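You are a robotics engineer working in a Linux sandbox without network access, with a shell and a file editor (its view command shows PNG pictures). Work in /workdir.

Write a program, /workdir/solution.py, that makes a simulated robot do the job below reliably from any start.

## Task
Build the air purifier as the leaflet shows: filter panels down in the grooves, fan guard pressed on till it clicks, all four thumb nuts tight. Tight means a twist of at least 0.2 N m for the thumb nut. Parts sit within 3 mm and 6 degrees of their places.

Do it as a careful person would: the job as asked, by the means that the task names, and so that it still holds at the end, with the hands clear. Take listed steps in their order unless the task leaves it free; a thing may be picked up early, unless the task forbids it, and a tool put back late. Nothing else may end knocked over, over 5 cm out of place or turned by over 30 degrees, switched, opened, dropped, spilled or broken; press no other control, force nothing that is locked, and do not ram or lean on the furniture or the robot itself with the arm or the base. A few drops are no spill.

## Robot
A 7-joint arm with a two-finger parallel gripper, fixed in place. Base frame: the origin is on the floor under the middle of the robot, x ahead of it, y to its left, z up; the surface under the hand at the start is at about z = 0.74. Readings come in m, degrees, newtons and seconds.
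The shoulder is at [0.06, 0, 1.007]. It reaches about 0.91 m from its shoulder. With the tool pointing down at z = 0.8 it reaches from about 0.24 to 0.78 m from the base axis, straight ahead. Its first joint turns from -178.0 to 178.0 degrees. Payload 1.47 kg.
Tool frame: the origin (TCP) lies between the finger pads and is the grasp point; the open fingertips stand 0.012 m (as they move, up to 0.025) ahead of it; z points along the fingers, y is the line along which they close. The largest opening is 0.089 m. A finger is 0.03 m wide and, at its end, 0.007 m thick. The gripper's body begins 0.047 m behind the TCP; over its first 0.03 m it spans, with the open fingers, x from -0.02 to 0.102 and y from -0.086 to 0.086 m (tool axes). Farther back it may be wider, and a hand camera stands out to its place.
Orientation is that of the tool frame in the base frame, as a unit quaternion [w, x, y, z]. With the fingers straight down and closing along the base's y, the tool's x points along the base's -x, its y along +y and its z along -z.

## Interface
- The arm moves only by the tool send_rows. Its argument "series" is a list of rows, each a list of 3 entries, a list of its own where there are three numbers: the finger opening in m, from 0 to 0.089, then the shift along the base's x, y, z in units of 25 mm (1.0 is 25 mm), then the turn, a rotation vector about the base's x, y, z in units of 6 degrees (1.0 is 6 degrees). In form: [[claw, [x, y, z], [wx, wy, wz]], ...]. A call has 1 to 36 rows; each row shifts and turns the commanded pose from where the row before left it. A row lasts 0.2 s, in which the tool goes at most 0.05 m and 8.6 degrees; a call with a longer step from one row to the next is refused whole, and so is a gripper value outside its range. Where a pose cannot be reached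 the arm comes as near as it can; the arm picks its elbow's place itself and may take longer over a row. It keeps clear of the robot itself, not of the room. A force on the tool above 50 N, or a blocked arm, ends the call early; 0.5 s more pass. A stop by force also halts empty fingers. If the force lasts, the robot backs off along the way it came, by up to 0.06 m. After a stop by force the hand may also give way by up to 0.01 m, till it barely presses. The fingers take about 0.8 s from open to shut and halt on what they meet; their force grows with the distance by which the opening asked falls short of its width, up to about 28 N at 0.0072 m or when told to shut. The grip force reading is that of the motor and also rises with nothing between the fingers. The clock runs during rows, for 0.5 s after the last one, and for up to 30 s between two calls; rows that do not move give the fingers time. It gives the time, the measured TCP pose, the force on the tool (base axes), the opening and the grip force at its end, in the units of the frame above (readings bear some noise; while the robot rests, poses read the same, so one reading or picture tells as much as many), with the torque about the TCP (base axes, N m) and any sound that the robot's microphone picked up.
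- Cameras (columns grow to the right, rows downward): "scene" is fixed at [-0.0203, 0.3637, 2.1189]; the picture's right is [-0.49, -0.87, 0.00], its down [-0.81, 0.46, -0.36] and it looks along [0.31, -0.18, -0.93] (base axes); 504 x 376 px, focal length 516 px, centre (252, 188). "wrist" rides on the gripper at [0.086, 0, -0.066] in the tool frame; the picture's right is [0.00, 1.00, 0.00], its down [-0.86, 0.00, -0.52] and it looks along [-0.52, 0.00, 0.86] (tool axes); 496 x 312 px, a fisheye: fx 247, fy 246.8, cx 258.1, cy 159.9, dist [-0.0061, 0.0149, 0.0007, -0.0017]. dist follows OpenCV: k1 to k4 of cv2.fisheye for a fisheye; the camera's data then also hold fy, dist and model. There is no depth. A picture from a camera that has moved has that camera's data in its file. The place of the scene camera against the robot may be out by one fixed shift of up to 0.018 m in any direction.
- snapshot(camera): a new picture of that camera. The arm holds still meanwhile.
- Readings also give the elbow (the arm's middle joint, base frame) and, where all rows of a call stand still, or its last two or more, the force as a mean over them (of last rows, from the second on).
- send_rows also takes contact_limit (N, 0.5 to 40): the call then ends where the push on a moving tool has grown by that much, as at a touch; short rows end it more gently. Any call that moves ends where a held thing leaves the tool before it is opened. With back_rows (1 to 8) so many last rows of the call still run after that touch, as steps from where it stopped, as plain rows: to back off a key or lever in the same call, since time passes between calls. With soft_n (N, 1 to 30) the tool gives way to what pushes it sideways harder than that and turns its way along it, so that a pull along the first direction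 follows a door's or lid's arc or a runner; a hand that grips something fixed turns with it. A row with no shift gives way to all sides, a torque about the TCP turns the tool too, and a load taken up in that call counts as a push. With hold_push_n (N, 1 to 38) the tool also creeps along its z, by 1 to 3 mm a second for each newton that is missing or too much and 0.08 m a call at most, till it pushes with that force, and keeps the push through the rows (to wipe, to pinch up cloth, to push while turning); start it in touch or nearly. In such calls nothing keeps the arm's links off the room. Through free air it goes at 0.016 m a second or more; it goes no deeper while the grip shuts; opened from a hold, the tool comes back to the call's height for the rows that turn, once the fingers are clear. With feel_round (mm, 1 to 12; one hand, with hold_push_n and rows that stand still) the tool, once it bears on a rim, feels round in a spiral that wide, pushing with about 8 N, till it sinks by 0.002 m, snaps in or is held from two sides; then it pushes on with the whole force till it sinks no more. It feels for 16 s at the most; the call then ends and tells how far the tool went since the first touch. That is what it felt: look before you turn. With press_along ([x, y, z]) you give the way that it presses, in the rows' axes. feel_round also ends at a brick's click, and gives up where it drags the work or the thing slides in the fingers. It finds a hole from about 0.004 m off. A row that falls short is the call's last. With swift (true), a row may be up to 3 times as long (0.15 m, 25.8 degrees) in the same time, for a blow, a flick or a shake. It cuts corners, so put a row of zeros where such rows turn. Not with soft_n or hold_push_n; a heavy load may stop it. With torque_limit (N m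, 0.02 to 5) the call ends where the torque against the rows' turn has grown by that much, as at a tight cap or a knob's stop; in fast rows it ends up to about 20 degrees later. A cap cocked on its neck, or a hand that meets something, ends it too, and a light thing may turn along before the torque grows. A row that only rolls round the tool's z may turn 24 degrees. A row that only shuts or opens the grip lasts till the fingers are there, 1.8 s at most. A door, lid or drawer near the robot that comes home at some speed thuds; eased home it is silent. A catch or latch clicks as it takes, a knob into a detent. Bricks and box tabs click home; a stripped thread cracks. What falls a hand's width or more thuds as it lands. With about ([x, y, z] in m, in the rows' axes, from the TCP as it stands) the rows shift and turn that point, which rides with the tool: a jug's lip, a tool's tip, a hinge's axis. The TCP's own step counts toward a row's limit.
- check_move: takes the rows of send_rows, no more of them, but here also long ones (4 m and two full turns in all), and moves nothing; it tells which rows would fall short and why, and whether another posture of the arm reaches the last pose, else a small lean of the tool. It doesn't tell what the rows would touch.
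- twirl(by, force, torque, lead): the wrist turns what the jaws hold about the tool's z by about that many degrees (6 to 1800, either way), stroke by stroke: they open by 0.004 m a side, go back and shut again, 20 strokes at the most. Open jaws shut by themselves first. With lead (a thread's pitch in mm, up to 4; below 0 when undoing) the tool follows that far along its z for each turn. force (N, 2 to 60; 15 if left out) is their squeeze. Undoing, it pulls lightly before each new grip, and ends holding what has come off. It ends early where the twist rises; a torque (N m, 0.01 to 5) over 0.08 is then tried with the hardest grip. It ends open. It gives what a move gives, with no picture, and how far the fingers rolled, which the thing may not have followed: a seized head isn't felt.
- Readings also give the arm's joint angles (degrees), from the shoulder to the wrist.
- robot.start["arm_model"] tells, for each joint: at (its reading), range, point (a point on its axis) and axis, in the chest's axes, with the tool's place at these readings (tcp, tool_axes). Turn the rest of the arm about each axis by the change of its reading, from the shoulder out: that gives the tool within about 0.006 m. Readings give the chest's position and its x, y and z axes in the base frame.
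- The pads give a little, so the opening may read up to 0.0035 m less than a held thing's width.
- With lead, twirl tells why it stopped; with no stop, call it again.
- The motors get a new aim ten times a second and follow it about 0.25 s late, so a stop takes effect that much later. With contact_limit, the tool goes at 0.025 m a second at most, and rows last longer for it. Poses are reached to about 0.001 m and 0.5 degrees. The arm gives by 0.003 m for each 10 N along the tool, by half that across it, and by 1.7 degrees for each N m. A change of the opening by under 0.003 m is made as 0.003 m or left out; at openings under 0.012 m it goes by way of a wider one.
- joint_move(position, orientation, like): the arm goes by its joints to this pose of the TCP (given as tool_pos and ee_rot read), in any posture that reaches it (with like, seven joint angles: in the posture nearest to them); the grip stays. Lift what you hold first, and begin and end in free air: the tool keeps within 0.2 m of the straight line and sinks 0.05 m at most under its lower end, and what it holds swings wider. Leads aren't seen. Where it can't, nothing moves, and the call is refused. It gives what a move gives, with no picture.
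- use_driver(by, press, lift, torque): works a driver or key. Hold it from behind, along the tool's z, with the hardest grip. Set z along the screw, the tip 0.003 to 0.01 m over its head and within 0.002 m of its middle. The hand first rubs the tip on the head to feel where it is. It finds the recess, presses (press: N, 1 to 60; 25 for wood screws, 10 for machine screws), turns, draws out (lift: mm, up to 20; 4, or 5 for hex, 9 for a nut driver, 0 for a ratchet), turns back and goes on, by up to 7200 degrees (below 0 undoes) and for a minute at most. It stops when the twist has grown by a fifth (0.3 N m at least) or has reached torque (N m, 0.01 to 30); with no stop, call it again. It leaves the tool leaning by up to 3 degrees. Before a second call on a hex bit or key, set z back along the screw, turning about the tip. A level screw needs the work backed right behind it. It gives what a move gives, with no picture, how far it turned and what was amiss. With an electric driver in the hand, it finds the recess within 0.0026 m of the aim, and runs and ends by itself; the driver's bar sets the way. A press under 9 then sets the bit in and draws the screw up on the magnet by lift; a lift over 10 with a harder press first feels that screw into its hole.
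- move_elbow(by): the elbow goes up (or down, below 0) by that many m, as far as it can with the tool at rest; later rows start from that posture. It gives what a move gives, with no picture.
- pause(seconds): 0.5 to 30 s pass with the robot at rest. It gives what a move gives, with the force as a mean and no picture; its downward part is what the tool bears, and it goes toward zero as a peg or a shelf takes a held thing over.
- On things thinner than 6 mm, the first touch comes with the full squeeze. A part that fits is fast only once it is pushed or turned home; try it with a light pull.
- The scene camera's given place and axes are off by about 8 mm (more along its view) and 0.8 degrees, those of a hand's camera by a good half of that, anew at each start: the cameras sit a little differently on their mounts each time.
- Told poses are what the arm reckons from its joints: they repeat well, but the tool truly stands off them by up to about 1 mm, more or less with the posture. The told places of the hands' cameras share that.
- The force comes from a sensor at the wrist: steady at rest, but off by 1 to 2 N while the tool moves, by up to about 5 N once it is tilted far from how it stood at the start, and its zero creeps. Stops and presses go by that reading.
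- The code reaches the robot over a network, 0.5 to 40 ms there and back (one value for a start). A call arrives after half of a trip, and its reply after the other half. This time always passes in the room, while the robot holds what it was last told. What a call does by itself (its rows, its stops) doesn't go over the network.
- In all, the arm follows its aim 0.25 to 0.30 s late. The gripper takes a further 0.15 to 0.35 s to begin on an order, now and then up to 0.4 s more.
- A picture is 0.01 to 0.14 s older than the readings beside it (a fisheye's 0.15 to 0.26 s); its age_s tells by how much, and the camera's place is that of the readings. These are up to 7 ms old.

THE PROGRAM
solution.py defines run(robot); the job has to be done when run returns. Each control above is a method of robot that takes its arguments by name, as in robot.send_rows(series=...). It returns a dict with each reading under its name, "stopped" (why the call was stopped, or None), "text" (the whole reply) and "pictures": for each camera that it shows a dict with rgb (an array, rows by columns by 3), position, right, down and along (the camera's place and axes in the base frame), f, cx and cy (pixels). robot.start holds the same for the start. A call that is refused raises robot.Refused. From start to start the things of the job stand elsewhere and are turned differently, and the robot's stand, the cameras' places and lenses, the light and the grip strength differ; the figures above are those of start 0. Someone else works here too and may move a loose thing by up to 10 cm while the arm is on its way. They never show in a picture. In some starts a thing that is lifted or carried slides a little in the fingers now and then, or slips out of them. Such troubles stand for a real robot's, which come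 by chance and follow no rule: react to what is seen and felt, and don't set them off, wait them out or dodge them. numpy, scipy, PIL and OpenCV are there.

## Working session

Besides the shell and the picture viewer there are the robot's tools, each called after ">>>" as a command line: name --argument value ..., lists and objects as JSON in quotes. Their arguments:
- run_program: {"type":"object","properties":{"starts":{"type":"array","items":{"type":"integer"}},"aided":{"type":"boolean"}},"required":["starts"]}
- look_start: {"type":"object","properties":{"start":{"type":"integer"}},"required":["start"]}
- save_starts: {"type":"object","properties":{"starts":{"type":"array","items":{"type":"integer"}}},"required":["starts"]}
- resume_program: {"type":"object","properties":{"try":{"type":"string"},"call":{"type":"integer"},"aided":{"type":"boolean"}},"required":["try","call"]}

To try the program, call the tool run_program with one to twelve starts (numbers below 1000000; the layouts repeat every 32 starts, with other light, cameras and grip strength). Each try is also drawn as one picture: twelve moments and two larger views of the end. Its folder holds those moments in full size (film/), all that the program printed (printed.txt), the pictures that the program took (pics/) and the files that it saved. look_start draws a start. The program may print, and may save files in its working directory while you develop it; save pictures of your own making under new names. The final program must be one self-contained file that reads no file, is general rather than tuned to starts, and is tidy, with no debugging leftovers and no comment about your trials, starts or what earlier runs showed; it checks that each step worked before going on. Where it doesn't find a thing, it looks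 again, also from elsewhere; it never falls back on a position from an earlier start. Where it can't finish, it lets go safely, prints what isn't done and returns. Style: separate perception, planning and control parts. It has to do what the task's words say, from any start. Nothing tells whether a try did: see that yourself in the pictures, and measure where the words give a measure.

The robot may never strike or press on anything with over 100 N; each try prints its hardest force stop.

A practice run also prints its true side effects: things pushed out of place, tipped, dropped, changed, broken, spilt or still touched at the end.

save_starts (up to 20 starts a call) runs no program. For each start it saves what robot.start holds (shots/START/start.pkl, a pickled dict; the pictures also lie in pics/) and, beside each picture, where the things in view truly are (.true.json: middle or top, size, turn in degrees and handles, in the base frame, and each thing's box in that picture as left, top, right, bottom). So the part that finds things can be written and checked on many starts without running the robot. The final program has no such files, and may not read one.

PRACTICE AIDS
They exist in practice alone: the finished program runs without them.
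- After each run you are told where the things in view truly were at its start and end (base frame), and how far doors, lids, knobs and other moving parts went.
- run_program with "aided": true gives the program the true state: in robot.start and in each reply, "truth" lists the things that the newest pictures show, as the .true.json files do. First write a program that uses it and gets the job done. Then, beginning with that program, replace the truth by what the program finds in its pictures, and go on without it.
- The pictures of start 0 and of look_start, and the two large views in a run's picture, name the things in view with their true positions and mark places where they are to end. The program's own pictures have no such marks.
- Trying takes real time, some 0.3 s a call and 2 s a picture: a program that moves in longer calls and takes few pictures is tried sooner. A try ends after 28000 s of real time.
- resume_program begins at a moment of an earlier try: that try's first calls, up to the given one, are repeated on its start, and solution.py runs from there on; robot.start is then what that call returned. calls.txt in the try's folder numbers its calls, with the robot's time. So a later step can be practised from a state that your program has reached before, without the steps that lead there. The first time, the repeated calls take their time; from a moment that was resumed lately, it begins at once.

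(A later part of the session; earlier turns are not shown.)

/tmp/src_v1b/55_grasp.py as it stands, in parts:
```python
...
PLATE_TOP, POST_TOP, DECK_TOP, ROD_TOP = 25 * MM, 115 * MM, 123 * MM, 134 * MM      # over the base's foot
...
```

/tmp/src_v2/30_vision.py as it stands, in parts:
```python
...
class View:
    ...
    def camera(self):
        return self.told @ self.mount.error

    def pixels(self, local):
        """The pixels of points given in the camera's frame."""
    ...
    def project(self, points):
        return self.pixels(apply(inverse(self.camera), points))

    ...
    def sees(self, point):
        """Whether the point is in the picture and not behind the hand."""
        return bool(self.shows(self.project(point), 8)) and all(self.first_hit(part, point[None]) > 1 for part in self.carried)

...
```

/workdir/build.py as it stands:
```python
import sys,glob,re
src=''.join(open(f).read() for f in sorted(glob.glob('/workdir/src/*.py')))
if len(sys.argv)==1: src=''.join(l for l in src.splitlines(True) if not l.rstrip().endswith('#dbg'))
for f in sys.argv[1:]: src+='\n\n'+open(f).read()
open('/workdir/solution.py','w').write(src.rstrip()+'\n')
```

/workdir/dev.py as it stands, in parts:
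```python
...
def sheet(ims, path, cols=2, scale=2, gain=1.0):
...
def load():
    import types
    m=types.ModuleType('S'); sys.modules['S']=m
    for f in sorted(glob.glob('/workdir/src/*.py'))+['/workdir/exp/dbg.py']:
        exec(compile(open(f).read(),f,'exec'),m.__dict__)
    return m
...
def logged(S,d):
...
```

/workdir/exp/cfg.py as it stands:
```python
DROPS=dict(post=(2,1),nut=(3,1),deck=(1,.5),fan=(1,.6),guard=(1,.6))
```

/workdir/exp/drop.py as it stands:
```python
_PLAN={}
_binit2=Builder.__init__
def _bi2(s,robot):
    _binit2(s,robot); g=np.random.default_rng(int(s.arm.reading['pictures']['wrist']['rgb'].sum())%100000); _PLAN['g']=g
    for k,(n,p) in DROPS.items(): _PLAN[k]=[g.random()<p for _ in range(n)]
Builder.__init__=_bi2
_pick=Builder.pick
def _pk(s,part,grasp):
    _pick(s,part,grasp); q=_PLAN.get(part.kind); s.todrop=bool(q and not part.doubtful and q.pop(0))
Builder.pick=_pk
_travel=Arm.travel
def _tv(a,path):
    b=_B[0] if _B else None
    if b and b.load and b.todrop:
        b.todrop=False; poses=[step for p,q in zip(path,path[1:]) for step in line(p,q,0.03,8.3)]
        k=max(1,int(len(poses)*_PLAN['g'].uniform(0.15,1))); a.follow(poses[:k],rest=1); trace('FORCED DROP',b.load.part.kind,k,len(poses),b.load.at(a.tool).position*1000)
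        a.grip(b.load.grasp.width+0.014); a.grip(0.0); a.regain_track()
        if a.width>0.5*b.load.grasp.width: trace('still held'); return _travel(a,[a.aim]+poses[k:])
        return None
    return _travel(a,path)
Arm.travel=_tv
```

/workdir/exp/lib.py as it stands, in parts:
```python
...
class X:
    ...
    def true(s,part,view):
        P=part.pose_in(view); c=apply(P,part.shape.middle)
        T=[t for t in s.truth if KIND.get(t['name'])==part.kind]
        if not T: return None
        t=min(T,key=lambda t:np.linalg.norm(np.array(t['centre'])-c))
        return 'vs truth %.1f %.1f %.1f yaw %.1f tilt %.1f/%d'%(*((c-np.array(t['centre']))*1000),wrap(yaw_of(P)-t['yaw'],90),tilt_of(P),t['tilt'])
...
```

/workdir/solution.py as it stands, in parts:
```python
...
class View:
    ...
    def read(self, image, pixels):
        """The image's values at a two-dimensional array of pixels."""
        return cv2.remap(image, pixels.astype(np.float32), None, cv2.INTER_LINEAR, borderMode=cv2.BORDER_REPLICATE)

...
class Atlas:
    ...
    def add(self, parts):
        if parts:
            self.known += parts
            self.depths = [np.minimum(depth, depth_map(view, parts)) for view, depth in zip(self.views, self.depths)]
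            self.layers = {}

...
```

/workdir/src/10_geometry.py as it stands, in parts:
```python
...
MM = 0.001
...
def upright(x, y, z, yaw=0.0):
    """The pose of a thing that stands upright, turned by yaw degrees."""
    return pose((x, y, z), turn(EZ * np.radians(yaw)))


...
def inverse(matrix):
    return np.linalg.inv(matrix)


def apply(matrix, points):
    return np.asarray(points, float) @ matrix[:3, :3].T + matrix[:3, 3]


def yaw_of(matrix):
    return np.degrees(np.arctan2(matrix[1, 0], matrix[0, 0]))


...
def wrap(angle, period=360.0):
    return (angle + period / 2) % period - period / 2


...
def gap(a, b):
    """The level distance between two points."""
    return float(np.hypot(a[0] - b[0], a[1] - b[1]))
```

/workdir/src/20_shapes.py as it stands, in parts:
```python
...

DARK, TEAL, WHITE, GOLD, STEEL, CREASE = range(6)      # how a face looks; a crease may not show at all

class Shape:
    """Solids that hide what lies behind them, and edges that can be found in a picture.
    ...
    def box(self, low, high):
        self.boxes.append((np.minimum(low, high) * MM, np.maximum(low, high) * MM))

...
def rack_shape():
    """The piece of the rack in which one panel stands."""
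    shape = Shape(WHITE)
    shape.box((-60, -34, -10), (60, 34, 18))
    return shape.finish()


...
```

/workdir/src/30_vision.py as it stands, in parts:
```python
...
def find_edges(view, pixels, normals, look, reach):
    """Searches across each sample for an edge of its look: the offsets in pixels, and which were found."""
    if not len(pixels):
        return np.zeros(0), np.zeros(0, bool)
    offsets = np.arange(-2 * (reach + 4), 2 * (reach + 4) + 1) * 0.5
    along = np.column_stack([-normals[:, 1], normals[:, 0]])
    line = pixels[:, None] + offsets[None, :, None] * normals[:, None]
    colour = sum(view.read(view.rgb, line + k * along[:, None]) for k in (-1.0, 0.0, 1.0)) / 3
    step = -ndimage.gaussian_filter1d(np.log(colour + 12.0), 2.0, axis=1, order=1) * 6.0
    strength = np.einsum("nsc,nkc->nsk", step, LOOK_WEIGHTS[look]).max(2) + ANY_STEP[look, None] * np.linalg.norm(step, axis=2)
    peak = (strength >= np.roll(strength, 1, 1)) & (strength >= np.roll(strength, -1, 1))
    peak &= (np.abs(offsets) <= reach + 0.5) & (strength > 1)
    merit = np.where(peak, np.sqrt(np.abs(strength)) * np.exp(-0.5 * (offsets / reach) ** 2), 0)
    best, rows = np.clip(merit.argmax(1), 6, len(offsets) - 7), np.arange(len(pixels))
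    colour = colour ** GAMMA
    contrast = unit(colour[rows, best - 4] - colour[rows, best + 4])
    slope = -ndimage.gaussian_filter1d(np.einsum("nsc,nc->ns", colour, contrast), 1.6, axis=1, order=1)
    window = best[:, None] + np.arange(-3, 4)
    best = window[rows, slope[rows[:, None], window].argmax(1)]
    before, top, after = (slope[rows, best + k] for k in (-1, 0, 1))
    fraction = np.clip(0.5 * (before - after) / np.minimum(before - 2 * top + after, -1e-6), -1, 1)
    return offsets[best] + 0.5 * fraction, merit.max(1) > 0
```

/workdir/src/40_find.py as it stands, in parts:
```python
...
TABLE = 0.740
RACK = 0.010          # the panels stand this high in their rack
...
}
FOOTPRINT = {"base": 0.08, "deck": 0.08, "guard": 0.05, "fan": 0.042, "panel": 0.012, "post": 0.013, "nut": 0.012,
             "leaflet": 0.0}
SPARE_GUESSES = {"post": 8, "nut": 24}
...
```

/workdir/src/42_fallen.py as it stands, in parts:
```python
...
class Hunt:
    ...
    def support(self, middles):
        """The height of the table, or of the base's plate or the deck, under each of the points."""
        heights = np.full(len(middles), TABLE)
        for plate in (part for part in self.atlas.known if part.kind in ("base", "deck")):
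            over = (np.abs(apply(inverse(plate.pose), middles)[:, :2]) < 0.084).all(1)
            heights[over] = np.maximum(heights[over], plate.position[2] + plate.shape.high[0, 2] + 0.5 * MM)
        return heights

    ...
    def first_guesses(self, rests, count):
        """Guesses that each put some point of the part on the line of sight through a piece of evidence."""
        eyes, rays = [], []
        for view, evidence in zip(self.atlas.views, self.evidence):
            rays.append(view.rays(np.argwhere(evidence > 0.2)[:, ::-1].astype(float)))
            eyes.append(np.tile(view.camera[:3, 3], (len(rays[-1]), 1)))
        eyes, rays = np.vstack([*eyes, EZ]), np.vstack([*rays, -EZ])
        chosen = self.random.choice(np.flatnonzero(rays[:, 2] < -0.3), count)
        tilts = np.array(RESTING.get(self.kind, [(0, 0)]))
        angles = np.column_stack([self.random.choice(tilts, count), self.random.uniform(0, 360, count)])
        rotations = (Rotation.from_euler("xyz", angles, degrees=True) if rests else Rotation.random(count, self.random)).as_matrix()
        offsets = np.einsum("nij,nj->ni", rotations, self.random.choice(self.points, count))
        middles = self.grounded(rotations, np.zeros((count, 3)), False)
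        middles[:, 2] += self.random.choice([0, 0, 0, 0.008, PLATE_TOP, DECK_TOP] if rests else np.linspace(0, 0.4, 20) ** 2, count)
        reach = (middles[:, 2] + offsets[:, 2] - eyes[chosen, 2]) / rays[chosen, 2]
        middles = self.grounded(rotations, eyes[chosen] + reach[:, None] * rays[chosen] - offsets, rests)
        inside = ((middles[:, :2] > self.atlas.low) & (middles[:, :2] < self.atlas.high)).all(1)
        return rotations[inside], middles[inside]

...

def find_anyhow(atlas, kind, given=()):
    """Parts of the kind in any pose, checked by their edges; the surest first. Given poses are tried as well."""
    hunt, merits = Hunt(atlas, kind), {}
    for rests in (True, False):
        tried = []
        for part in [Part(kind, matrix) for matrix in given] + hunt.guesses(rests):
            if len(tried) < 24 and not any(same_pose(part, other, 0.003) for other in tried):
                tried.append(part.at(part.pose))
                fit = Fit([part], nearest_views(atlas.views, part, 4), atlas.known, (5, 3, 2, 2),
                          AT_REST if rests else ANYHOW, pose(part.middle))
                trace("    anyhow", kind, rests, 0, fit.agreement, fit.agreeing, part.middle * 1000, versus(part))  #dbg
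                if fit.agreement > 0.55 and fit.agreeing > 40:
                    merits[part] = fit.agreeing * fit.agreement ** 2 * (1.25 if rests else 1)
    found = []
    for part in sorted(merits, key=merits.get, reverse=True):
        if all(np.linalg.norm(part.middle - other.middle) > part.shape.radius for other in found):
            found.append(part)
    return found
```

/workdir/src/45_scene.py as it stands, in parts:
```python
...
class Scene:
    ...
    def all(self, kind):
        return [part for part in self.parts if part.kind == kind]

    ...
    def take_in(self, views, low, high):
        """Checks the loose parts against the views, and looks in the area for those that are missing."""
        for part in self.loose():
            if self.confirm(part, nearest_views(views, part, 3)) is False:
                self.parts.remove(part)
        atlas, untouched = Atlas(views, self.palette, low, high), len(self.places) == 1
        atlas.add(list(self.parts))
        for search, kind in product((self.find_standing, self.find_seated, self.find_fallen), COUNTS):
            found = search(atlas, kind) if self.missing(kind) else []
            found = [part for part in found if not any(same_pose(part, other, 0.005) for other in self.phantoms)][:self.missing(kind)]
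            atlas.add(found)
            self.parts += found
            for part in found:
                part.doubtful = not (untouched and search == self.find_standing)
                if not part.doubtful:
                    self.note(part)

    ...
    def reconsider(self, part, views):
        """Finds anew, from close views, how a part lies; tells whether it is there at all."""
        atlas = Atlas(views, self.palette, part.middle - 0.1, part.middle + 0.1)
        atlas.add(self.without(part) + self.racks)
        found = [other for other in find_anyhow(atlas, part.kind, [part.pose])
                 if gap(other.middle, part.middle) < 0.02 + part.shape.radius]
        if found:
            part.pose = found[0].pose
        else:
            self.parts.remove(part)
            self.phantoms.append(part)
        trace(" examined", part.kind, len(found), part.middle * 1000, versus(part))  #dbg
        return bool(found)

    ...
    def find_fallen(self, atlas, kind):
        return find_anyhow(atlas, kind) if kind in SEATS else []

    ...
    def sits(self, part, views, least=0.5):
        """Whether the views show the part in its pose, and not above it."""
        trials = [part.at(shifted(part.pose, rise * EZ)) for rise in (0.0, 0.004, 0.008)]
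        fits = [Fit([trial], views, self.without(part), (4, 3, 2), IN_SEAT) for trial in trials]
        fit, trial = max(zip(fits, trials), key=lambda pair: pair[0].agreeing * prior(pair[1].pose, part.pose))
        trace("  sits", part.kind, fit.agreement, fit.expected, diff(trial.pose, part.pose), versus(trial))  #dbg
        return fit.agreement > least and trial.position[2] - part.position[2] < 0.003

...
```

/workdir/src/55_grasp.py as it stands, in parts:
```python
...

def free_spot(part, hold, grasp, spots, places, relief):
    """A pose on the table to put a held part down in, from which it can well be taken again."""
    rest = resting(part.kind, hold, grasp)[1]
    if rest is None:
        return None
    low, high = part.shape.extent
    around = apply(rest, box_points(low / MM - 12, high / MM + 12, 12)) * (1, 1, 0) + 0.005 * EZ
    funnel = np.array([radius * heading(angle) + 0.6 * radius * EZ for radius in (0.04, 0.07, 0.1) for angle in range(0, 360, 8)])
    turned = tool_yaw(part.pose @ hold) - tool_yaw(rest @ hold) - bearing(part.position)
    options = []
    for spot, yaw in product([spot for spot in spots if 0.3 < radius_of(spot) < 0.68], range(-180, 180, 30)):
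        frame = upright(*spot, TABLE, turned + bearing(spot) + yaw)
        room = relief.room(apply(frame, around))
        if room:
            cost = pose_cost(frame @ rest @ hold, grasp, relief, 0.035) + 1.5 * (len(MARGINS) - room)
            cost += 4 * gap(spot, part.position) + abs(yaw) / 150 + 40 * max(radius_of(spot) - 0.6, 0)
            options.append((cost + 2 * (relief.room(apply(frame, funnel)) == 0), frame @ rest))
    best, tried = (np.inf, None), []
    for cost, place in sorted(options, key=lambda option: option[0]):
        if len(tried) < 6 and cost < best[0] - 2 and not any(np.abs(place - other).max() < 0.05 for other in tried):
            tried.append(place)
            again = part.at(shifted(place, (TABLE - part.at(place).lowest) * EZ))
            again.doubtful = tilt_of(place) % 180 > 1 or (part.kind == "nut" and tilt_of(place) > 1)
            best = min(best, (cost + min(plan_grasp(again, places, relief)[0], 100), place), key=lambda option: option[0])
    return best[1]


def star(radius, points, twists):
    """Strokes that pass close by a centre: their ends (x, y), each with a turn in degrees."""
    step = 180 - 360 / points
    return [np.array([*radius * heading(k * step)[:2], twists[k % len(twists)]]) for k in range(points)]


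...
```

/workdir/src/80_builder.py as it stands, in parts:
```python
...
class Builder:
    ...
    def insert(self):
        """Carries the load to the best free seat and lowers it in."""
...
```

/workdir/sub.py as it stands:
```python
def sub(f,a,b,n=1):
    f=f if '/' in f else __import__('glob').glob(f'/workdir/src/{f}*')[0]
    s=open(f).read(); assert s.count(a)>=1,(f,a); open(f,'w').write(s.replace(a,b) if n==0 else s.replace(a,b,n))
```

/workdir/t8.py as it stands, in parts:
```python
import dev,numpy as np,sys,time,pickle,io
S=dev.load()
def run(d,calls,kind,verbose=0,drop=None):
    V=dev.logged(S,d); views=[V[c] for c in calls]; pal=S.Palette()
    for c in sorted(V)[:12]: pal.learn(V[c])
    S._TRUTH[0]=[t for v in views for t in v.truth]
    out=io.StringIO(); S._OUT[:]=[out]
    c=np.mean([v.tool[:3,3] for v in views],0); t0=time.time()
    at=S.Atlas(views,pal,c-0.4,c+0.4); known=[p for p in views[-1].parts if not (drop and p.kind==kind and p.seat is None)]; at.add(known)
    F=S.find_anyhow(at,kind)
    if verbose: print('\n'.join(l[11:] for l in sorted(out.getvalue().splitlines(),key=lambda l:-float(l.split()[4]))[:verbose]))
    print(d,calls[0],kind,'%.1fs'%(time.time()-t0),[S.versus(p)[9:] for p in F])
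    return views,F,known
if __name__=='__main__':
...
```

```bash
cd /workdir && cat > lint.py <<'EOF'
import ast,sys,builtins,re
src=open('solution.py').read(); t=ast.parse(src)
def stores(n): return {y.id for y in ast.walk(n) if isinstance(y,ast.Name) and isinstance(y.ctx,ast.Store)}|{y.arg for y in ast.walk(n) if isinstance(y,ast.arg)}|{y.name for y in ast.walk(n) if isinstance(y,(ast.FunctionDef,ast.ExceptHandler)) and y is not n}
def loads(n): return {y.id for y in ast.walk(n) if isinstance(y,ast.Name) and isinstance(y.ctx,ast.Load)}
top=set()
for n in t.body:
    if isinstance(n,(ast.FunctionDef,ast.ClassDef)): top.add(n.name)
    elif isinstance(n,ast.Assign):
        for x in n.targets: top|=stores(x)
    elif isinstance(n,(ast.Import,ast.ImportFrom)): top|={(a.asname or a.name) for a in n.names}
F=[f for n in t.body for f in ([n] if isinstance(n,ast.FunctionDef) else n.body if isinstance(n,ast.ClassDef) else []) if isinstance(f,ast.FunctionDef)]
for f in F:
    for n in loads(f)-stores(f)-top-set(dir(builtins)): print('undefined',n,f.name)
    for n in stores(f)-loads(f)-{'_','self'}: print('unused local',n,f.name)
    for n in stores(f)&top: print('shadows',n,f.name)
for n in sorted(top|{f.name for f in F}):
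    if len(re.findall(r'\b'+n+r'\b',src))<2 and not n.startswith('__') and n!='run': print('unused',n)
print('lines',src.count('\n'),'longest',max(map(len,src.splitlines())))
EOF
python lint.py; python - <<'EOF'
import json,glob; f=glob.glob('/workdir/shots/*/pics/*scene*.true.json')[0]; d=json.load(open(f)); print(d.keys())
for v in d.values():
  if isinstance(v,list):
    for t in v:
      if isinstance(t,dict) and t['name'] in ('filter holder','filter panel'): print(t)
EOF
ls runs/019_start36 runs/019_start36/film | head -30
```

```text
shadows line find_edges
shadows frame free_spot
unused local cost choose
unused local stopped put_down
unused local stopped work_in
unused local stopped slide
unused local None withdraw
lines 2103 longest 134
dict_keys(['time_s', 'things'])
{'name': 'filter panel', 'centre': [0.42, 0.283, 0.794], 'size': [0.113, 0.012, 0.089], 'yaw': -96.0, 'tilt': 0, 'foot_top_z': [0.75, 0.839], 'box': [167, 85, 192, 124]}
{'name': 'filter panel', 'centre': [0.479, 0.276, 0.794], 'size': [0.113, 0.012, 0.089], 'yaw': -96.0, 'tilt': 0, 'foot_top_z': [0.75, 0.839], 'box': [182, 78, 207, 115]}
{'name': 'filter panel', 'centre': [0.539, 0.27, 0.794], 'size': [0.113, 0.012, 0.089], 'yaw': -96.0, 'tilt': 0, 'foot_top_z': [0.75, 0.839], 'box': [200, 68, 221, 107]}
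{'name': 'filter panel', 'centre': [0.599, 0.263, 0.794], 'size': [0.113, 0.012, 0.089], 'yaw': -96.0, 'tilt': 0, 'foot_top_z': [0.75, 0.839], 'box': [212, 59, 235, 98]}
runs/019_start36:
calls.txt
ck.pkl
film
film.png
log.pkl
out.txt
pics
printed.txt
solution.py

runs/019_start36/film:
00_0s.png
01_37s.png
02_67s.png
03_130s.png
04_186s.png
05_261s.png
06_323s.png
07_450s.png
08_663s.png
09_876s.png
10_976s.png
11_1091s.png
```

```bash
cd /workdir && python - <<'EOF'
import dev,numpy as np
S=dev.load(); V=dev.logged(S,'019_start36'); ks=sorted(V); print(ks[-60:])
out=open('runs/019_start36/out.txt').read().splitlines()
print([l for l in out if 'STEP' in l])
EOF
```

```text
[392, 394, 396, 398, 400, 402, 404, 406, 408, 410, 412, 415, 417, 419, 421, 423, 425, 427, 429, 431, 433, 435, 437, 439, 441, 443, 445, 447, 449, 451, 453, 455, 457, 459, 461, 463, 465, 469, 471, 476, 478, 480, 482, 484, 486, 488, 490, 494, 496, 499, 501, 503, 505, 507, 509, 511, 513, 515, 517, 519]
['STEP post 0', 'STEP post 46', 'STEP post 257', 'STEP post 284', 'STEP post 284', 'STEP post 302', 'STEP post 321', 'STEP post 321', 'STEP post 338', 'STEP post 338', 'STEP post 363', 'STEP post 380', 'STEP post 396', 'STEP post 417', 'STEP post 421', 'STEP post 437', 'STEP post 441', 'STEP post 457', 'STEP post 461', 'STEP post 465', 'STEP post 471', 'STEP post 490', 'STEP post 509', 'STEP post 513']
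```

```bash
cd /workdir && python - <<'EOF'
import dev,numpy as np
S=dev.load(); V=dev.logged(S,'019_start36'); ks=sorted(V); print([k for k in ks if 270<k<340])
c=[k for k in ks if 274<k<286][:4]
dev.sheet([V[k].rgb for k in c],'o.png',cols=2,scale=1.6)
EOF
sed -n 330,345p runs/019_start36/out.txt | cut -c1-150
```

```text
[272, 275, 277, 281, 284, 286, 289, 296, 298, 300, 302, 305, 308, 312, 314, 318, 321, 323, 326, 329, 331, 335, 338]
  confirm post 0.81 94 [-0.0 -0.1 0.0 0.0 -0.0 -0.1] vs truth 0.0 0.1 0.0 yaw -0.6 tilt 0.0/0
 shut #290 t465 z86.6 off[0.0 0.2 -0.2] F[-0.2 -0.6 0.5] w28.0 j[38 22 5 -17]  
  hold [0.0 0.3 -0.2 -0.1 0.0 0.0] vs truth 0.9 0.2 0.1 yaw -0.3 tilt 0.1/0
FORCED DROP post 18 36 [474.2 168.0 863.1]
 go #293 t473 z209.6 off[-0.2 0.1 -0.2] F[-0.2 -0.3 0.5] w0.0 j[25 -3 -3 -14]  
MISHAP the post has slipped out of the fingers
 go #294 t477 z290.2 off[-0.2 -0.0 0.1] F[-0.5 -0.3 0.5] w0.0 j[37 -17 0 -89]  
 go #297 t482 z290.0 off[0.3 -0.0 -0.1] F[-0.2 -0.5 0.5] w88.9 j[28 5 -9 -90]  
 go #299 t488 z289.6 off[0.4 -0.1 -0.3] F[-0.2 -0.5 0.2] w88.9 j[34 5 -10 89]  
 go #301 t492 z290.3 off[-0.2 0.1 0.2] F[-0.5 -0.6 0.3] w88.9 j[31 -19 -21 96]  
  assembly 0.92 921 0.11 [0.0 0.8 -0.0 0.0 0.0 -0.1] vs truth 0.1 0.9 -0.3 yaw -0.3 tilt 0.0/0
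  assembly 0.92 921 0.11 [0.0 0.8 -0.0 0.0 0.0 -1.3] vs truth 0.1 0.9 -0.3 yaw -0.3 tilt 0.0/0
  assembly 0.23 399 0.43 [5.2 3.0 0.0 0.0 -0.0 1.4] vs truth 233.2 42.0 -0.2 yaw 8.4 tilt 0.0/0
  assembly 0.28 751 0.44 [4.9 4.8 -0.0 -0.0 -0.0 4.8] vs truth -1.0 -46.1 -0.3 yaw -0.2 tilt 0.0/0
  assembly 0.18 355 0.88 [-14.4 5.6 0.0 0.0 -0.0 5.9] vs truth 45.6 -192.4 -0.2 yaw 24.9 tilt 0.0/0
  assembly 0.34 316 0.71 [-3.4 -6.2 -0.0 -0.0 -0.0 1.2] vs truth 29.6 -210.2 -0.3 yaw -3.8 tilt 0.0/0
```

View /workdir/o.png

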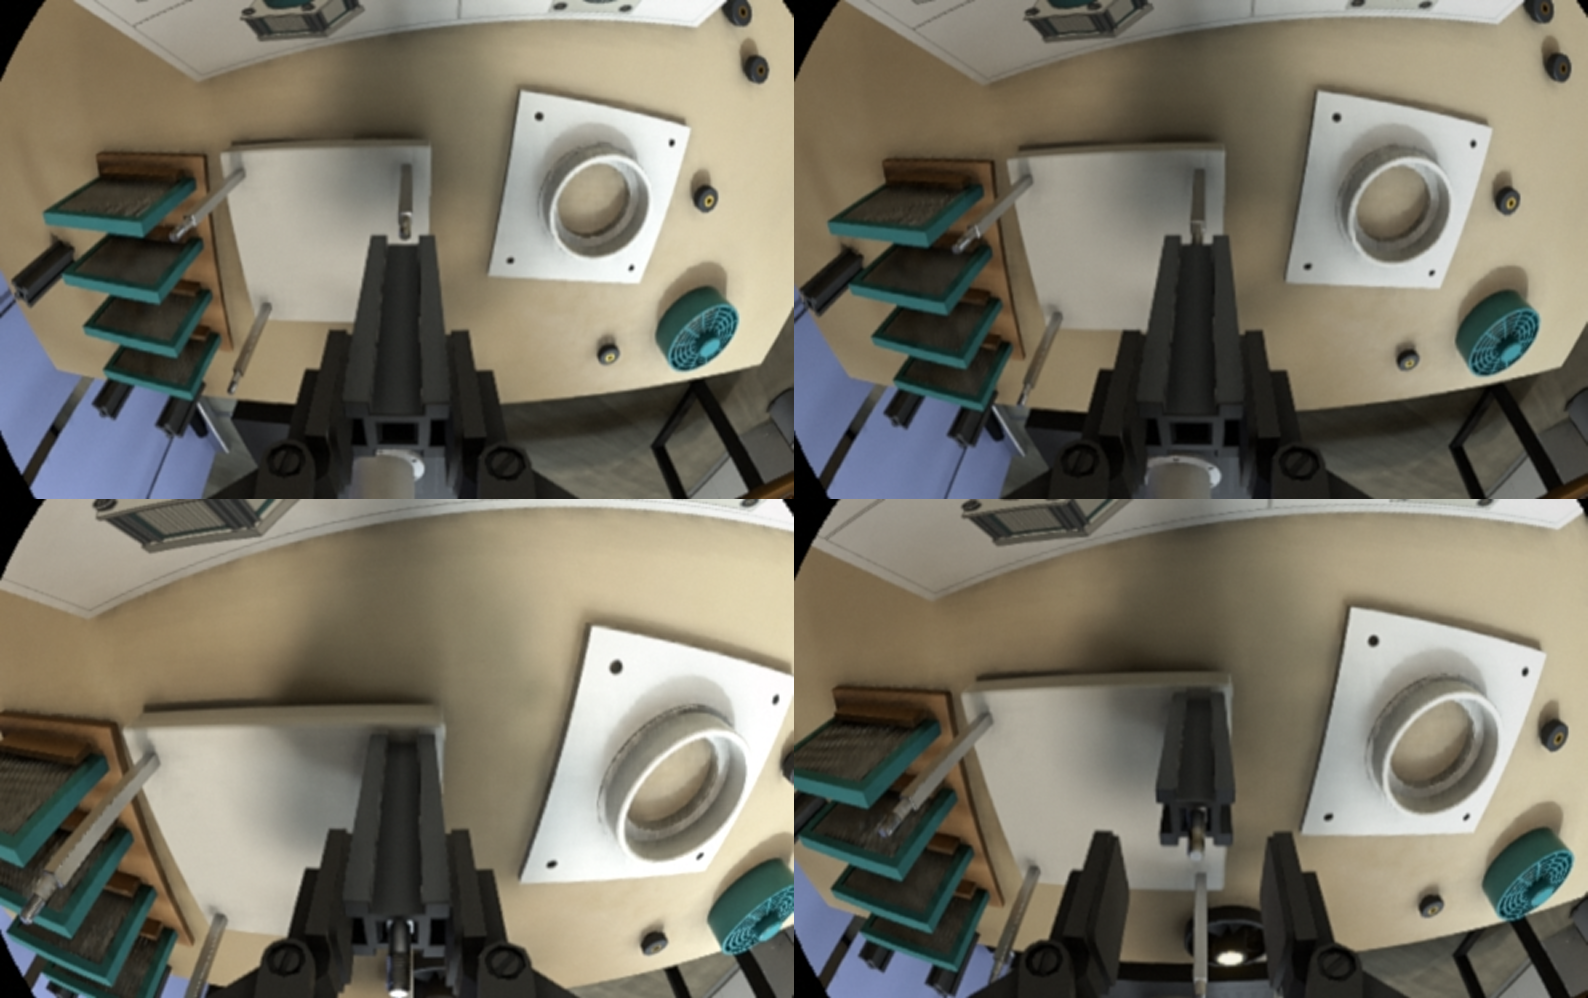

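```bash
cd /workdir && cat > tmp/r1.py <<'EOF'
import sys; sys.path.insert(0,'/workdir')
import dev,numpy as np,pickle,cv2
S=dev.load()
run='016_start9'
V=dev.logged(S,run); C=pickle.load(open(f'runs/{run}/ck.pkl','rb')) if 0 else None
ks=sorted(V)
first=[k for k in ks if len([p for p in V[k].parts if p.kind=='panel'])==4][0]
P=[p for p in V[first].parts if p.kind=='panel']; c=np.mean([p.position for p in P],0); yaw=S.yaw_of(P[0].pose); F=S.upright(c[0],c[1],0.74,yaw)
print([np.round(S.apply(S.inverse(F),p.position)*1000,1) for p in P],[round(S.wrap(S.yaw_of(p.pose)-yaw,180),1) for p in P])
# views with empty rack
cand=[k for k in ks if sum(p.kind=='panel' and p.seat is None for p in V[k].parts)<=1 and len(V[k].parts)>8 and V[k].sees(c)]
cand.sort(key=lambda k:np.linalg.norm(V[k].camera[:3,3]-c)); print(cand[:10])
ims=[]
for k in cand[:2]+cand[5:6]:
  for z in (0.010,0.028):
    v=V[k]; x,y=np.meshgrid(np.arange(-90,90,0.5),np.arange(-150,150,0.5)); pts=S.apply(F,np.dstack([x/1000,y/1000,0*x+z]))
    im=v.read(v.rgb,v.project(pts))*1.4
    for g in range(-80,81,20): im[:,int((g+90)*2)]*=0.7
    for g in range(-140,141,20): im[int((g+150)*2)]*=0.7
    ims.append(im)
dev.sheet(ims[:4],'o.png',cols=4,scale=1.15)
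EOF
python tmp/r1.py
```

```text
[array([-0.1, 89.4, 10. ]), array([  0. , -29.9,  10. ]), array([  0.2, -89.7,  10. ]), array([-0.2, 30.2, 10. ])] [np.float64(0.0), np.float64(-0.3), np.float64(0.1), np.float64(-0.1)]
[182, 179, 319, 311, 308, 306, 325, 236, 228, 333]
```

View /workdir/o.png

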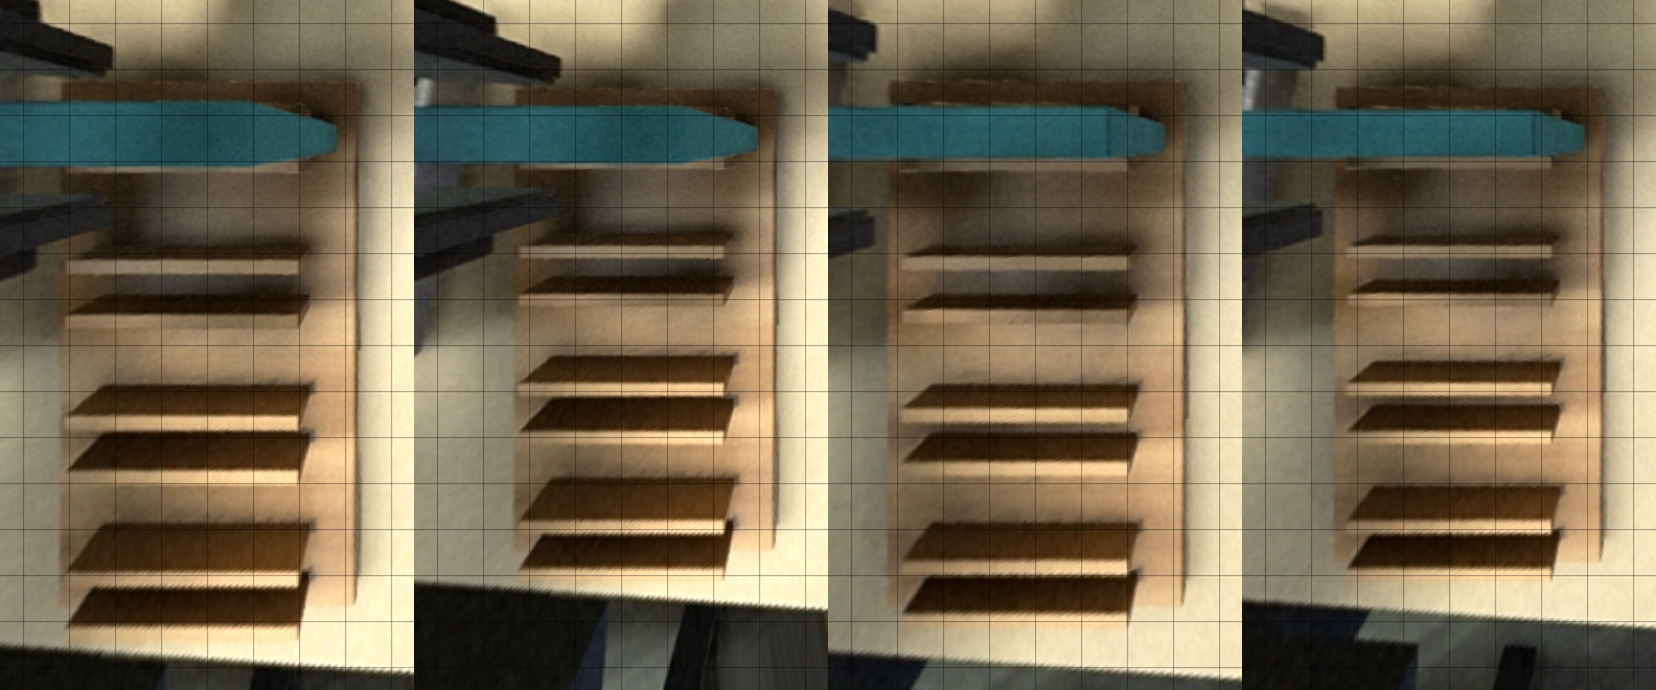

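```bash
cd /workdir && python - <<'EOF'
from sub import sub
sub('20','''    shape.box((-60, -34, -10), (60, 34, 18))
''','''    shape.box((-64, -30, -10), (64, 30, 0))
    for side in (1, -1):
        shape.box((-45, 7.6 * side, 0), (45, 12.6 * side, 18))
''')
sub('20','''    """The piece of the rack in which one panel stands."""
    shape = Shape(WHITE)''','''    """The piece of the rack in which one panel stands: a board, and the two walls of a slot."""
    shape = Shape(WOOD)''')
sub('20','DARK, TEAL, WHITE, GOLD, STEEL, CREASE = range(6)      # how','DARK, TEAL, WHITE, GOLD, STEEL, CREASE, WOOD = range(7)      # how')
sub('42','''        """The height of the table, or of the base's plate or the deck, under each of the points."""
        heights = np.full(len(middles), TABLE)
        for plate in (part for part in self.atlas.known if part.kind in ("base", "deck")):
            over = (np.abs(apply(inverse(plate.pose), middles)[:, :2]) < 0.084).all(1)
''','''        """The height of the table, or of the base's plate, the deck or the rack's board, under each of the points."""
        heights = np.full(len(middles), TABLE)
        for plate in (part for part in self.atlas.known if part.kind in ("base", "deck", "rack")):
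            over = (np.abs(apply(inverse(plate.pose), middles)[:, :2]) < plate.shape.high[0, :2] + MM).all(1)
''')
sub('42','[0, 0, 0, 0.008, PLATE_TOP, DECK_TOP]','[0, 0, 0, RACK, PLATE_TOP, DECK_TOP]')
sub('42','def find_anyhow(atlas, kind, given=()):','def find_anyhow(atlas, kind, least, given=()):')
sub('42','fit.agreement > 0.55 and','fit.agreement > least and')
sub('45','find_anyhow(atlas, part.kind, [part.pose])','find_anyhow(atlas, part.kind, 0.55, [part.pose])')
sub('45','find_anyhow(atlas, kind) if','find_anyhow(atlas, kind, 0.45) if')
sub('45','        atlas.add(list(self.parts))','        atlas.add(self.parts + self.racks)')
sub('40','''FOOTPRINT = {"base": 0.08, "deck": 0.08, "guard": 0.05, "fan": 0.042, "panel": 0.012, "post": 0.013, "nut": 0.012,
             "leaflet": 0.0}''','''FOOTPRINT = {"base": 0.08, "deck": 0.08, "guard": 0.05, "fan": 0.042, "panel": 0.012, "post": 0.013, "nut": 0.012,
             "leaflet": 0.0, "rack": -0.02}''')
sub('30','''    line = pixels[:, None] + offsets[None, :, None] * normals[:, None]
    colour = sum(view.read(view.rgb, line + k''','''    across = pixels[:, None] + offsets[None, :, None] * normals[:, None]
    colour = sum(view.read(view.rgb, across + k''')
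import re
f='src/55_grasp.py'; s=open(f).read(); a=s.index('def free_spot'); b=s.index('def star')
s=s[:a]+re.sub(r'\bframe\b','site',s[a:b])+s[b:]; open(f,'w').write(s)
EOF
sed -i 's/F=S.find_anyhow(at,kind)/F=S.find_anyhow(at,kind,0.45)/; s/at.add(known)/at.add(known+racks)/; s/def run(d,calls,kind,verbose=0,drop=None):/def run(d,calls,kind,verbose=0,drop=None):\n    racks=[S.Part("rack",p) for p in pickle.load(open(f"runs\/{d}\/ck.pkl","rb"))[-1]["racks"]] if d>"018" else []/' t8.py
cat > tmp/a1.py <<'EOF'
import sys; sys.path.insert(0,'/workdir')
from t8 import *
run('019_start36',[296,298,300,302],'post',6)
EOF
python tmp/a1.py
```

```text
post True 0 0.77 267 [484.3 159.8 794.6] vs truth -0.7 0.8 -0.4 yaw -0.3 tilt 0.0/0
post True 0 0.76 265 [484.3 159.8 794.6] vs truth -0.7 0.8 -0.4 yaw -0.3 tilt 0.0/0
post True 0 0.76 266 [484.3 159.8 794.6] vs truth -0.7 0.8 -0.4 yaw -0.3 tilt 0.0/0
post True 0 0.50 176 [481.1 160.1 795.2] vs truth -3.9 1.1 0.2 yaw 22.6 tilt 0.0/0
post True 0 0.43 147 [474.8 166.7 795.0] vs truth -10.2 7.7 0.0 yaw -43.7 tilt 0.0/0
post True 0 0.41 137 [477.5 165.7 795.7] vs truth -7.5 6.7 0.7 yaw -5.5 tilt 0.0/0
019_start36 296 post 7.2s ['-0.7 0.8 -0.4 yaw -0.3 tilt 0.0/0']
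```

```bash
cd /workdir && python - <<'EOF'
from sub import sub
sub('40',''',
             "leaflet": 0.0, "rack": -0.02}''',''',
             "leaflet": 0.0}''')
sub('40','''    return all(gap(part.position, other.position) > FOOTPRINT[part.kind] + FOOTPRINT[other.kind] for other in others)''',
'''    return all(gap(part.position, other.position) > FOOTPRINT[part.kind] + FOOTPRINT[other.kind]
               for other in others if other.kind in FOOTPRINT)''')
EOF
python build.py exp/dbg.py exp/cfg.py exp/drop.py && cp -r src /tmp/src_v3a
```

```text
(no output)
```

>>> run_program --starts '[14,15,33,35,36,41]' --aided true

```text
start 14: the program ran to its end; ended at 1467 s after 644 calls; force stops 0; side effects: none; picture: runs/021_start14/film.png
truly, at the start (base frame, m): purifier base middle [0.461, 0.223, 0.807], turned -24.0 degrees; corner post middle [0.549, 0.665, 0.785], turned 50.0 degrees; corner post middle [0.485, 0.622, 0.785], turned -30.0 degrees; corner post middle [0.371, 0.592, 0.785], turned 167.0 degrees; corner post middle [0.614, 0.654, 0.785], turned -109.0 degrees; filter panel middle [0.448, 0.463, 0.794], turned -91.0 degrees; filter panel middle [0.508, 0.463, 0.794], turned -91.0 degrees; filter panel middle [0.568, 0.462, 0.794], turned -91.0 degrees; filter panel middle [0.628, 0.461, 0.794], turned -91.0 degrees; fan deck middle [0.578, -0.086, 0.755], turned -103.0 degrees; fan unit middle [0.381, 0.026, 0.756], turned -99.0 degrees; fan guard middle [0.356, -0.133, 0.766], turned -70.0 degrees; thumb nut middle [0.527, -0.285, 0.748], turned -97.0 degrees; thumb nut middle [0.465, -0.249, 0.748], turned -131.0 degrees; thumb nut middle [0.727, -0.116, 0.748], turned 81.0 degrees; thumb nut middle [0.688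, -0.29, 0.748], turned -82.0 degrees
truly, at the end (base frame, m): purifier base middle [0.461, 0.224, 0.807], turned -24.0 degrees; corner post middle [0.428, 0.311, 0.81], turned 65.0 degrees; corner post middle [0.374, 0.19, 0.81], turned -114.0 degrees; corner post middle [0.495, 0.136, 0.81], turned 155.0 degrees; filter panel middle [0.401, 0.251, 0.809], turned -114.0 degrees; fan deck middle [0.461, 0.224, 0.87], turned -24.0 degrees; fan unit middle [0.351, -0.022, 0.756], turned -29.0 degrees; fan guard middle [0.356, -0.133, 0.766], turned -70.0 degrees; thumb nut middle [0.527, -0.285, 0.748], turned -97.0 degrees; thumb nut middle [0.465, -0.249, 0.748], turned -131.0 degrees; thumb nut middle [0.727, -0.116, 0.748], turned 81.0 degrees; thumb nut middle [0.688, -0.29, 0.748], turned -82.0 degrees
Stopped: no fan was found
Not done: fan unit, fan guard, thumb nuts

start 15: the program ran to its end; ended at 2322 s after 761 calls; force stops 0; side effects: none; picture: runs/021_start15/film.png
truly, at the start (base frame, m): purifier base middle [0.341, 0.035, 0.807], turned 118.0 degrees; corner post middle [0.455, 0.357, 0.785], turned -42.0 degrees; corner post middle [0.265, 0.373, 0.785], turned -174.0 degrees; corner post middle [0.567, 0.371, 0.785], turned -147.0 degrees; corner post middle [0.509, 0.204, 0.785], turned -107.0 degrees; filter panel middle [0.265, 0.25, 0.794], turned -88.0 degrees; filter panel middle [0.325, 0.252, 0.794], turned -88.0 degrees; filter panel middle [0.385, 0.254, 0.794], turned -88.0 degrees; filter panel middle [0.445, 0.256, 0.794], turned -88.0 degrees; fan deck middle [0.476, -0.185, 0.755], turned -85.0 degrees; fan unit middle [0.542, 0.043, 0.756], turned -72.0 degrees; fan guard middle [0.286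, -0.292, 0.766], turned 88.0 degrees; thumb nut middle [0.437, -0.416, 0.748], turned -5.0 degrees; thumb nut middle [0.454, -0.354, 0.748], turned -75.0 degrees; thumb nut middle [0.305, -0.153, 0.748], turned 101.0 degrees; thumb nut middle [0.712, -0.212, 0.748], turned 19.0 degrees
truly, at the end (base frame, m): purifier base middle [0.341, 0.035, 0.807], turned 118.0 degrees; fan deck middle [0.341, 0.035, 0.87], turned -62.0 degrees; fan unit middle [0.341, 0.035, 0.881], turned -69.0 degrees; fan guard middle [0.341, 0.035, 0.891], turned 148.0 degrees; thumb nut middle [0.251, 0.061, 0.871], turned 170.0 degrees; thumb nut middle [0.314, -0.055, 0.871], turned 25.0 degrees; thumb nut middle [0.43, 0.008, 0.871], turned -59.0 degrees; thumb nut middle [0.367, 0.124, 0.871], turned 18.0 degrees; filter holder middle [0.355, 0.253, 0.754], turned -88.0 degrees
The air purifier is built.

start 33: the program ran to its end; ended at 2745 s after 933 calls; force stops 0; side effects: none; picture: runs/021_start33/film.png
truly, at the start (base frame, m): purifier base middle [0.508, 0.08, 0.807], turned 98.0 degrees; corner post middle [0.319, 0.155, 0.785], turned 122.0 degrees; corner post middle [0.738, 0.352, 0.785], turned 138.0 degrees; corner post middle [0.383, 0.541, 0.785], turned 52.0 degrees; corner post middle [0.451, 0.482, 0.785], turned -85.0 degrees; filter panel middle [0.401, 0.375, 0.794], turned -122.0 degrees; filter panel middle [0.452, 0.344, 0.794], turned -122.0 degrees; filter panel middle [0.503, 0.312, 0.794], turned -122.0 degrees; filter panel middle [0.554, 0.28, 0.794], turned -122.0 degrees; fan deck middle [0.544, -0.135, 0.755], turned -87.0 degrees; fan unit middle [0.377, -0.079, 0.756], turned -90.0 degrees; fan guard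 middle [0.34, -0.22, 0.766], turned -117.0 degrees; thumb nut middle [0.6, -0.317, 0.748], turned 97.0 degrees; thumb nut middle [0.525, -0.27, 0.748], turned -73.0 degrees; thumb nut middle [0.543, -0.332, 0.748], turned -148.0 degrees; thumb nut middle [0.399, -0.365, 0.748], turned 176.0 degrees
truly, at the end (base frame, m): purifier base middle [0.507, 0.08, 0.807], turned 97.0 degrees; corner post middle [0.434, 0.138, 0.81], turned -84.0 degrees; corner post middle [0.45, 0.006, 0.81], turned -74.0 degrees; filter panel middle [0.44, 0.072, 0.809], turned -84.0 degrees; fan deck middle [0.507, 0.079, 0.87], turned -83.0 degrees; fan unit middle [0.507, 0.08, 0.881], turned -54.0 degrees; fan guard middle [0.507, 0.079, 0.891], turned -71.0 degrees; thumb nut middle [0.565, 0.153, 0.871], turned -127.0 degrees; thumb nut middle [0.45, 0.006, 0.871], turned -22.0 degrees; thumb nut middle [0.434, 0.137, 0.871], turned -96.0 degrees; thumb nut middle [0.581, 0.022, 0.871], turned -84.0 degrees; leaflet middle [0.777, 0.069, 0.873], turned -83.0 degrees; filter holder middle [0.477, 0.328, 0.754], turned -122.0 degrees
The air purifier is built.

start 35: the program ran to its end; ended at 1065 s after 396 calls; force stops 0; side effects: none; picture: runs/021_start35/film.png
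truly, at the start (base frame, m): purifier base middle [0.369, 0.086, 0.807], turned 89.0 degrees; corner post middle [0.328, 0.348, 0.785], turned -61.0 degrees; corner post middle [0.716, 0.355, 0.785], turned 74.0 degrees; corner post middle [0.537, 0.398, 0.785], turned 73.0 degrees; corner post middle [0.62, 0.41, 0.785], turned 96.0 degrees; filter panel middle [0.42, 0.283, 0.794], turned -96.0 degrees; filter panel middle [0.479, 0.276, 0.794], turned -96.0 degrees; filter panel middle [0.539, 0.27, 0.794], turned -96.0 degrees; filter panel middle [0.599, 0.263, 0.794], turned -96.0 degrees; fan deck middle [0.526, -0.131, 0.755], turned -58.0 degrees; fan unit middle [0.549, 0.114, 0.756], turned -57.0 degrees; fan guard middle [0.323, -0.216, 0.766], turned 10.0 degrees; thumb nut middle [0.463, -0.467, 0.748], turned -143.0 degrees; thumb nut middle [0.333, -0.396, 0.748], turned 93.0 degrees; thumb nut middle [0.528, -0.478, 0.748], turned -7.0 degrees; thumb nut middle [0.509, -0.376, 0.748], turned -108.0 degrees
truly, at the end (base frame, m): purifier base middle [0.369, 0.086, 0.807], turned 89.0 degrees; corner post middle [0.302, 0.021, 0.81], turned 179.0 degrees; corner post middle [0.436, 0.151, 0.81], turned 89.0 degrees; corner post middle [0.503, 0.225, 0.764], turned 82.0 degrees; corner post middle [0.434, 0.019, 0.81], turned 89.0 degrees; filter panel middle [0.42, 0.283, 0.794], turned -96.0 degrees; filter panel middle [0.473, 0.277, 0.795], turned -96.0 degrees; filter panel middle [0.539, 0.27, 0.794], turned -96.0 degrees; filter panel middle [0.599, 0.263, 0.794], turned -96.0 degrees; fan deck middle [0.526, -0.131, 0.755], turned -58.0 degrees; fan unit middle [0.549, 0.114, 0.756], turned -57.0 degrees; fan guard middle [0.323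, -0.216, 0.766], turned 10.0 degrees; thumb nut middle [0.463, -0.467, 0.748], turned -143.0 degrees; thumb nut middle [0.333, -0.396, 0.748], turned 93.0 degrees; thumb nut middle [0.528, -0.478, 0.748], turned -7.0 degrees; thumb nut middle [0.509, -0.376, 0.748], turned -108.0 degrees
Stopped: no post can be reached
Not done: corner posts, filter panels, fan deck, fan unit, fan guard, thumb nuts

start 36: the program ran to its end; ended at 2091 s after 693 calls; force stops 0; side effects: none; picture: runs/021_start36/film.png
truly, at the start (base frame, m): purifier base middle [0.456, 0.021, 0.807], turned -91.0 degrees; corner post middle [0.443, 0.368, 0.785], turned -116.0 degrees; corner post middle [0.257, 0.349, 0.785], turned -179.0 degrees; corner post middle [0.563, 0.435, 0.785], turned 39.0 degrees; corner post middle [0.244, 0.244, 0.785], turned -69.0 degrees; filter panel middle [0.343, 0.219, 0.794], turned -98.0 degrees; filter panel middle [0.402, 0.211, 0.794], turned -98.0 degrees; filter panel middle [0.462, 0.202, 0.794], turned -98.0 degrees; filter panel middle [0.521, 0.194, 0.794], turned -98.0 degrees; fan deck middle [0.488, -0.211, 0.755], turned -95.0 degrees; fan unit middle [0.277, -0.068, 0.756], turned -9.0 degrees; fan guard middle [0.33, -0.396, 0.766], turned -178.0 degrees; thumb nut middle [0.682, -0.34, 0.748], turned -72.0 degrees; thumb nut middle [0.298, -0.278, 0.748], turned -125.0 degrees; thumb nut middle [0.634, -0.374, 0.748], turned -6.0 degrees; thumb nut middle [0.497, -0.34, 0.748], turned 94.0 degrees
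truly, at the end (base frame, m): purifier base middle [0.456, 0.021, 0.807], turned -91.0 degrees; corner post middle [0.521, -0.046, 0.81], turned 178.0 degrees; corner post middle [0.389, -0.043, 0.81], turned 87.0 degrees; corner post middle [0.392, 0.089, 0.81], turned 179.0 degrees; filter panel middle [0.39, 0.023, 0.809], turned -91.0 degrees; fan deck middle [0.455, 0.022, 0.87], turned -91.0 degrees; fan unit middle [0.456, 0.022, 0.881], turned 20.0 degrees; fan guard middle [0.455, 0.022, 0.891], turned -90.0 degrees; thumb nut middle [0.523, 0.086, 0.871], turned -47.0 degrees; thumb nut middle [0.388, -0.043, 0.871], turned -106.0 degrees; thumb nut middle [0.52, -0.046, 0.871], turned -60.0 degrees; thumb nut middle [0.391, 0.089, 0.871], turned 126.0 degrees; leaflet middle [0.697, -0.08, 0.873], turned -73.0 degrees; filter holder middle [0.432, 0.207, 0.754], turned -98.0 degrees
The air purifier is built.

start 41: the program ran to its end; ended at 1944 s after 634 calls; force stops 0; side effects: none; picture: runs/021_start41/film.png
truly, at the start (base frame, m): purifier base middle [0.478, 0.077, 0.807], turned 8.0 degrees; corner post middle [0.365, 0.383, 0.785], turned 160.0 degrees; corner post middle [0.62, 0.373, 0.785], turned 164.0 degrees; corner post middle [0.513, 0.382, 0.785], turned 60.0 degrees; corner post middle [0.597, 0.427, 0.785], turned 6.0 degrees; filter panel middle [0.322, 0.269, 0.794], turned -94.0 degrees; filter panel middle [0.382, 0.265, 0.794], turned -94.0 degrees; filter panel middle [0.442, 0.261, 0.794], turned -94.0 degrees; filter panel middle [0.502, 0.257, 0.794], turned -94.0 degrees; fan deck middle [0.551, -0.216, 0.755], turned -88.0 degrees; fan unit middle [0.354, -0.127, 0.756], turned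 83.0 degrees; fan guard middle [0.347, -0.27, 0.766], turned -80.0 degrees; thumb nut middle [0.689, -0.372, 0.748], turned 146.0 degrees; thumb nut middle [0.538, -0.369, 0.748], turned 36.0 degrees; thumb nut middle [0.654, -0.441, 0.748], turned 22.0 degrees; thumb nut middle [0.708, -0.237, 0.748], turned -78.0 degrees
truly, at the end (base frame, m): purifier base middle [0.477, 0.077, 0.807], turned 7.0 degrees; corner post middle [0.552, 0.02, 0.81], turned -175.0 degrees; corner post middle [0.535, 0.151, 0.81], turned 98.0 degrees; corner post middle [0.403, 0.134, 0.81], turned -173.0 degrees; filter panel middle [0.469, 0.143, 0.809], turned -173.0 degrees; filter panel middle [0.412, 0.069, 0.809], turned -82.0 degrees; filter panel middle [0.544, 0.085, 0.809], turned -82.0 degrees; fan deck middle [0.477, 0.077, 0.87], turned -83.0 degrees; fan unit middle [0.477, 0.078, 0.881], turned 90.0 degrees; fan guard middle [0.477, 0.077, 0.891], turned -16.0 degrees; thumb nut middle [0.42, 0.003, 0.871], turned 161.0 degrees; thumb nut middle [0.551, 0.02, 0.871], turned 43.0 degrees; thumb nut middle [0.534, 0.151, 0.871], turned 126.0 degrees; thumb nut middle [0.403, 0.133, 0.871], turned 63.0 degrees; leaflet middle [0.783, 0.111, 0.873], turned -89.0 degrees; filter holder middle [0.412, 0.263, 0.754], turned -94.0 degrees
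The air purifier is built.
```

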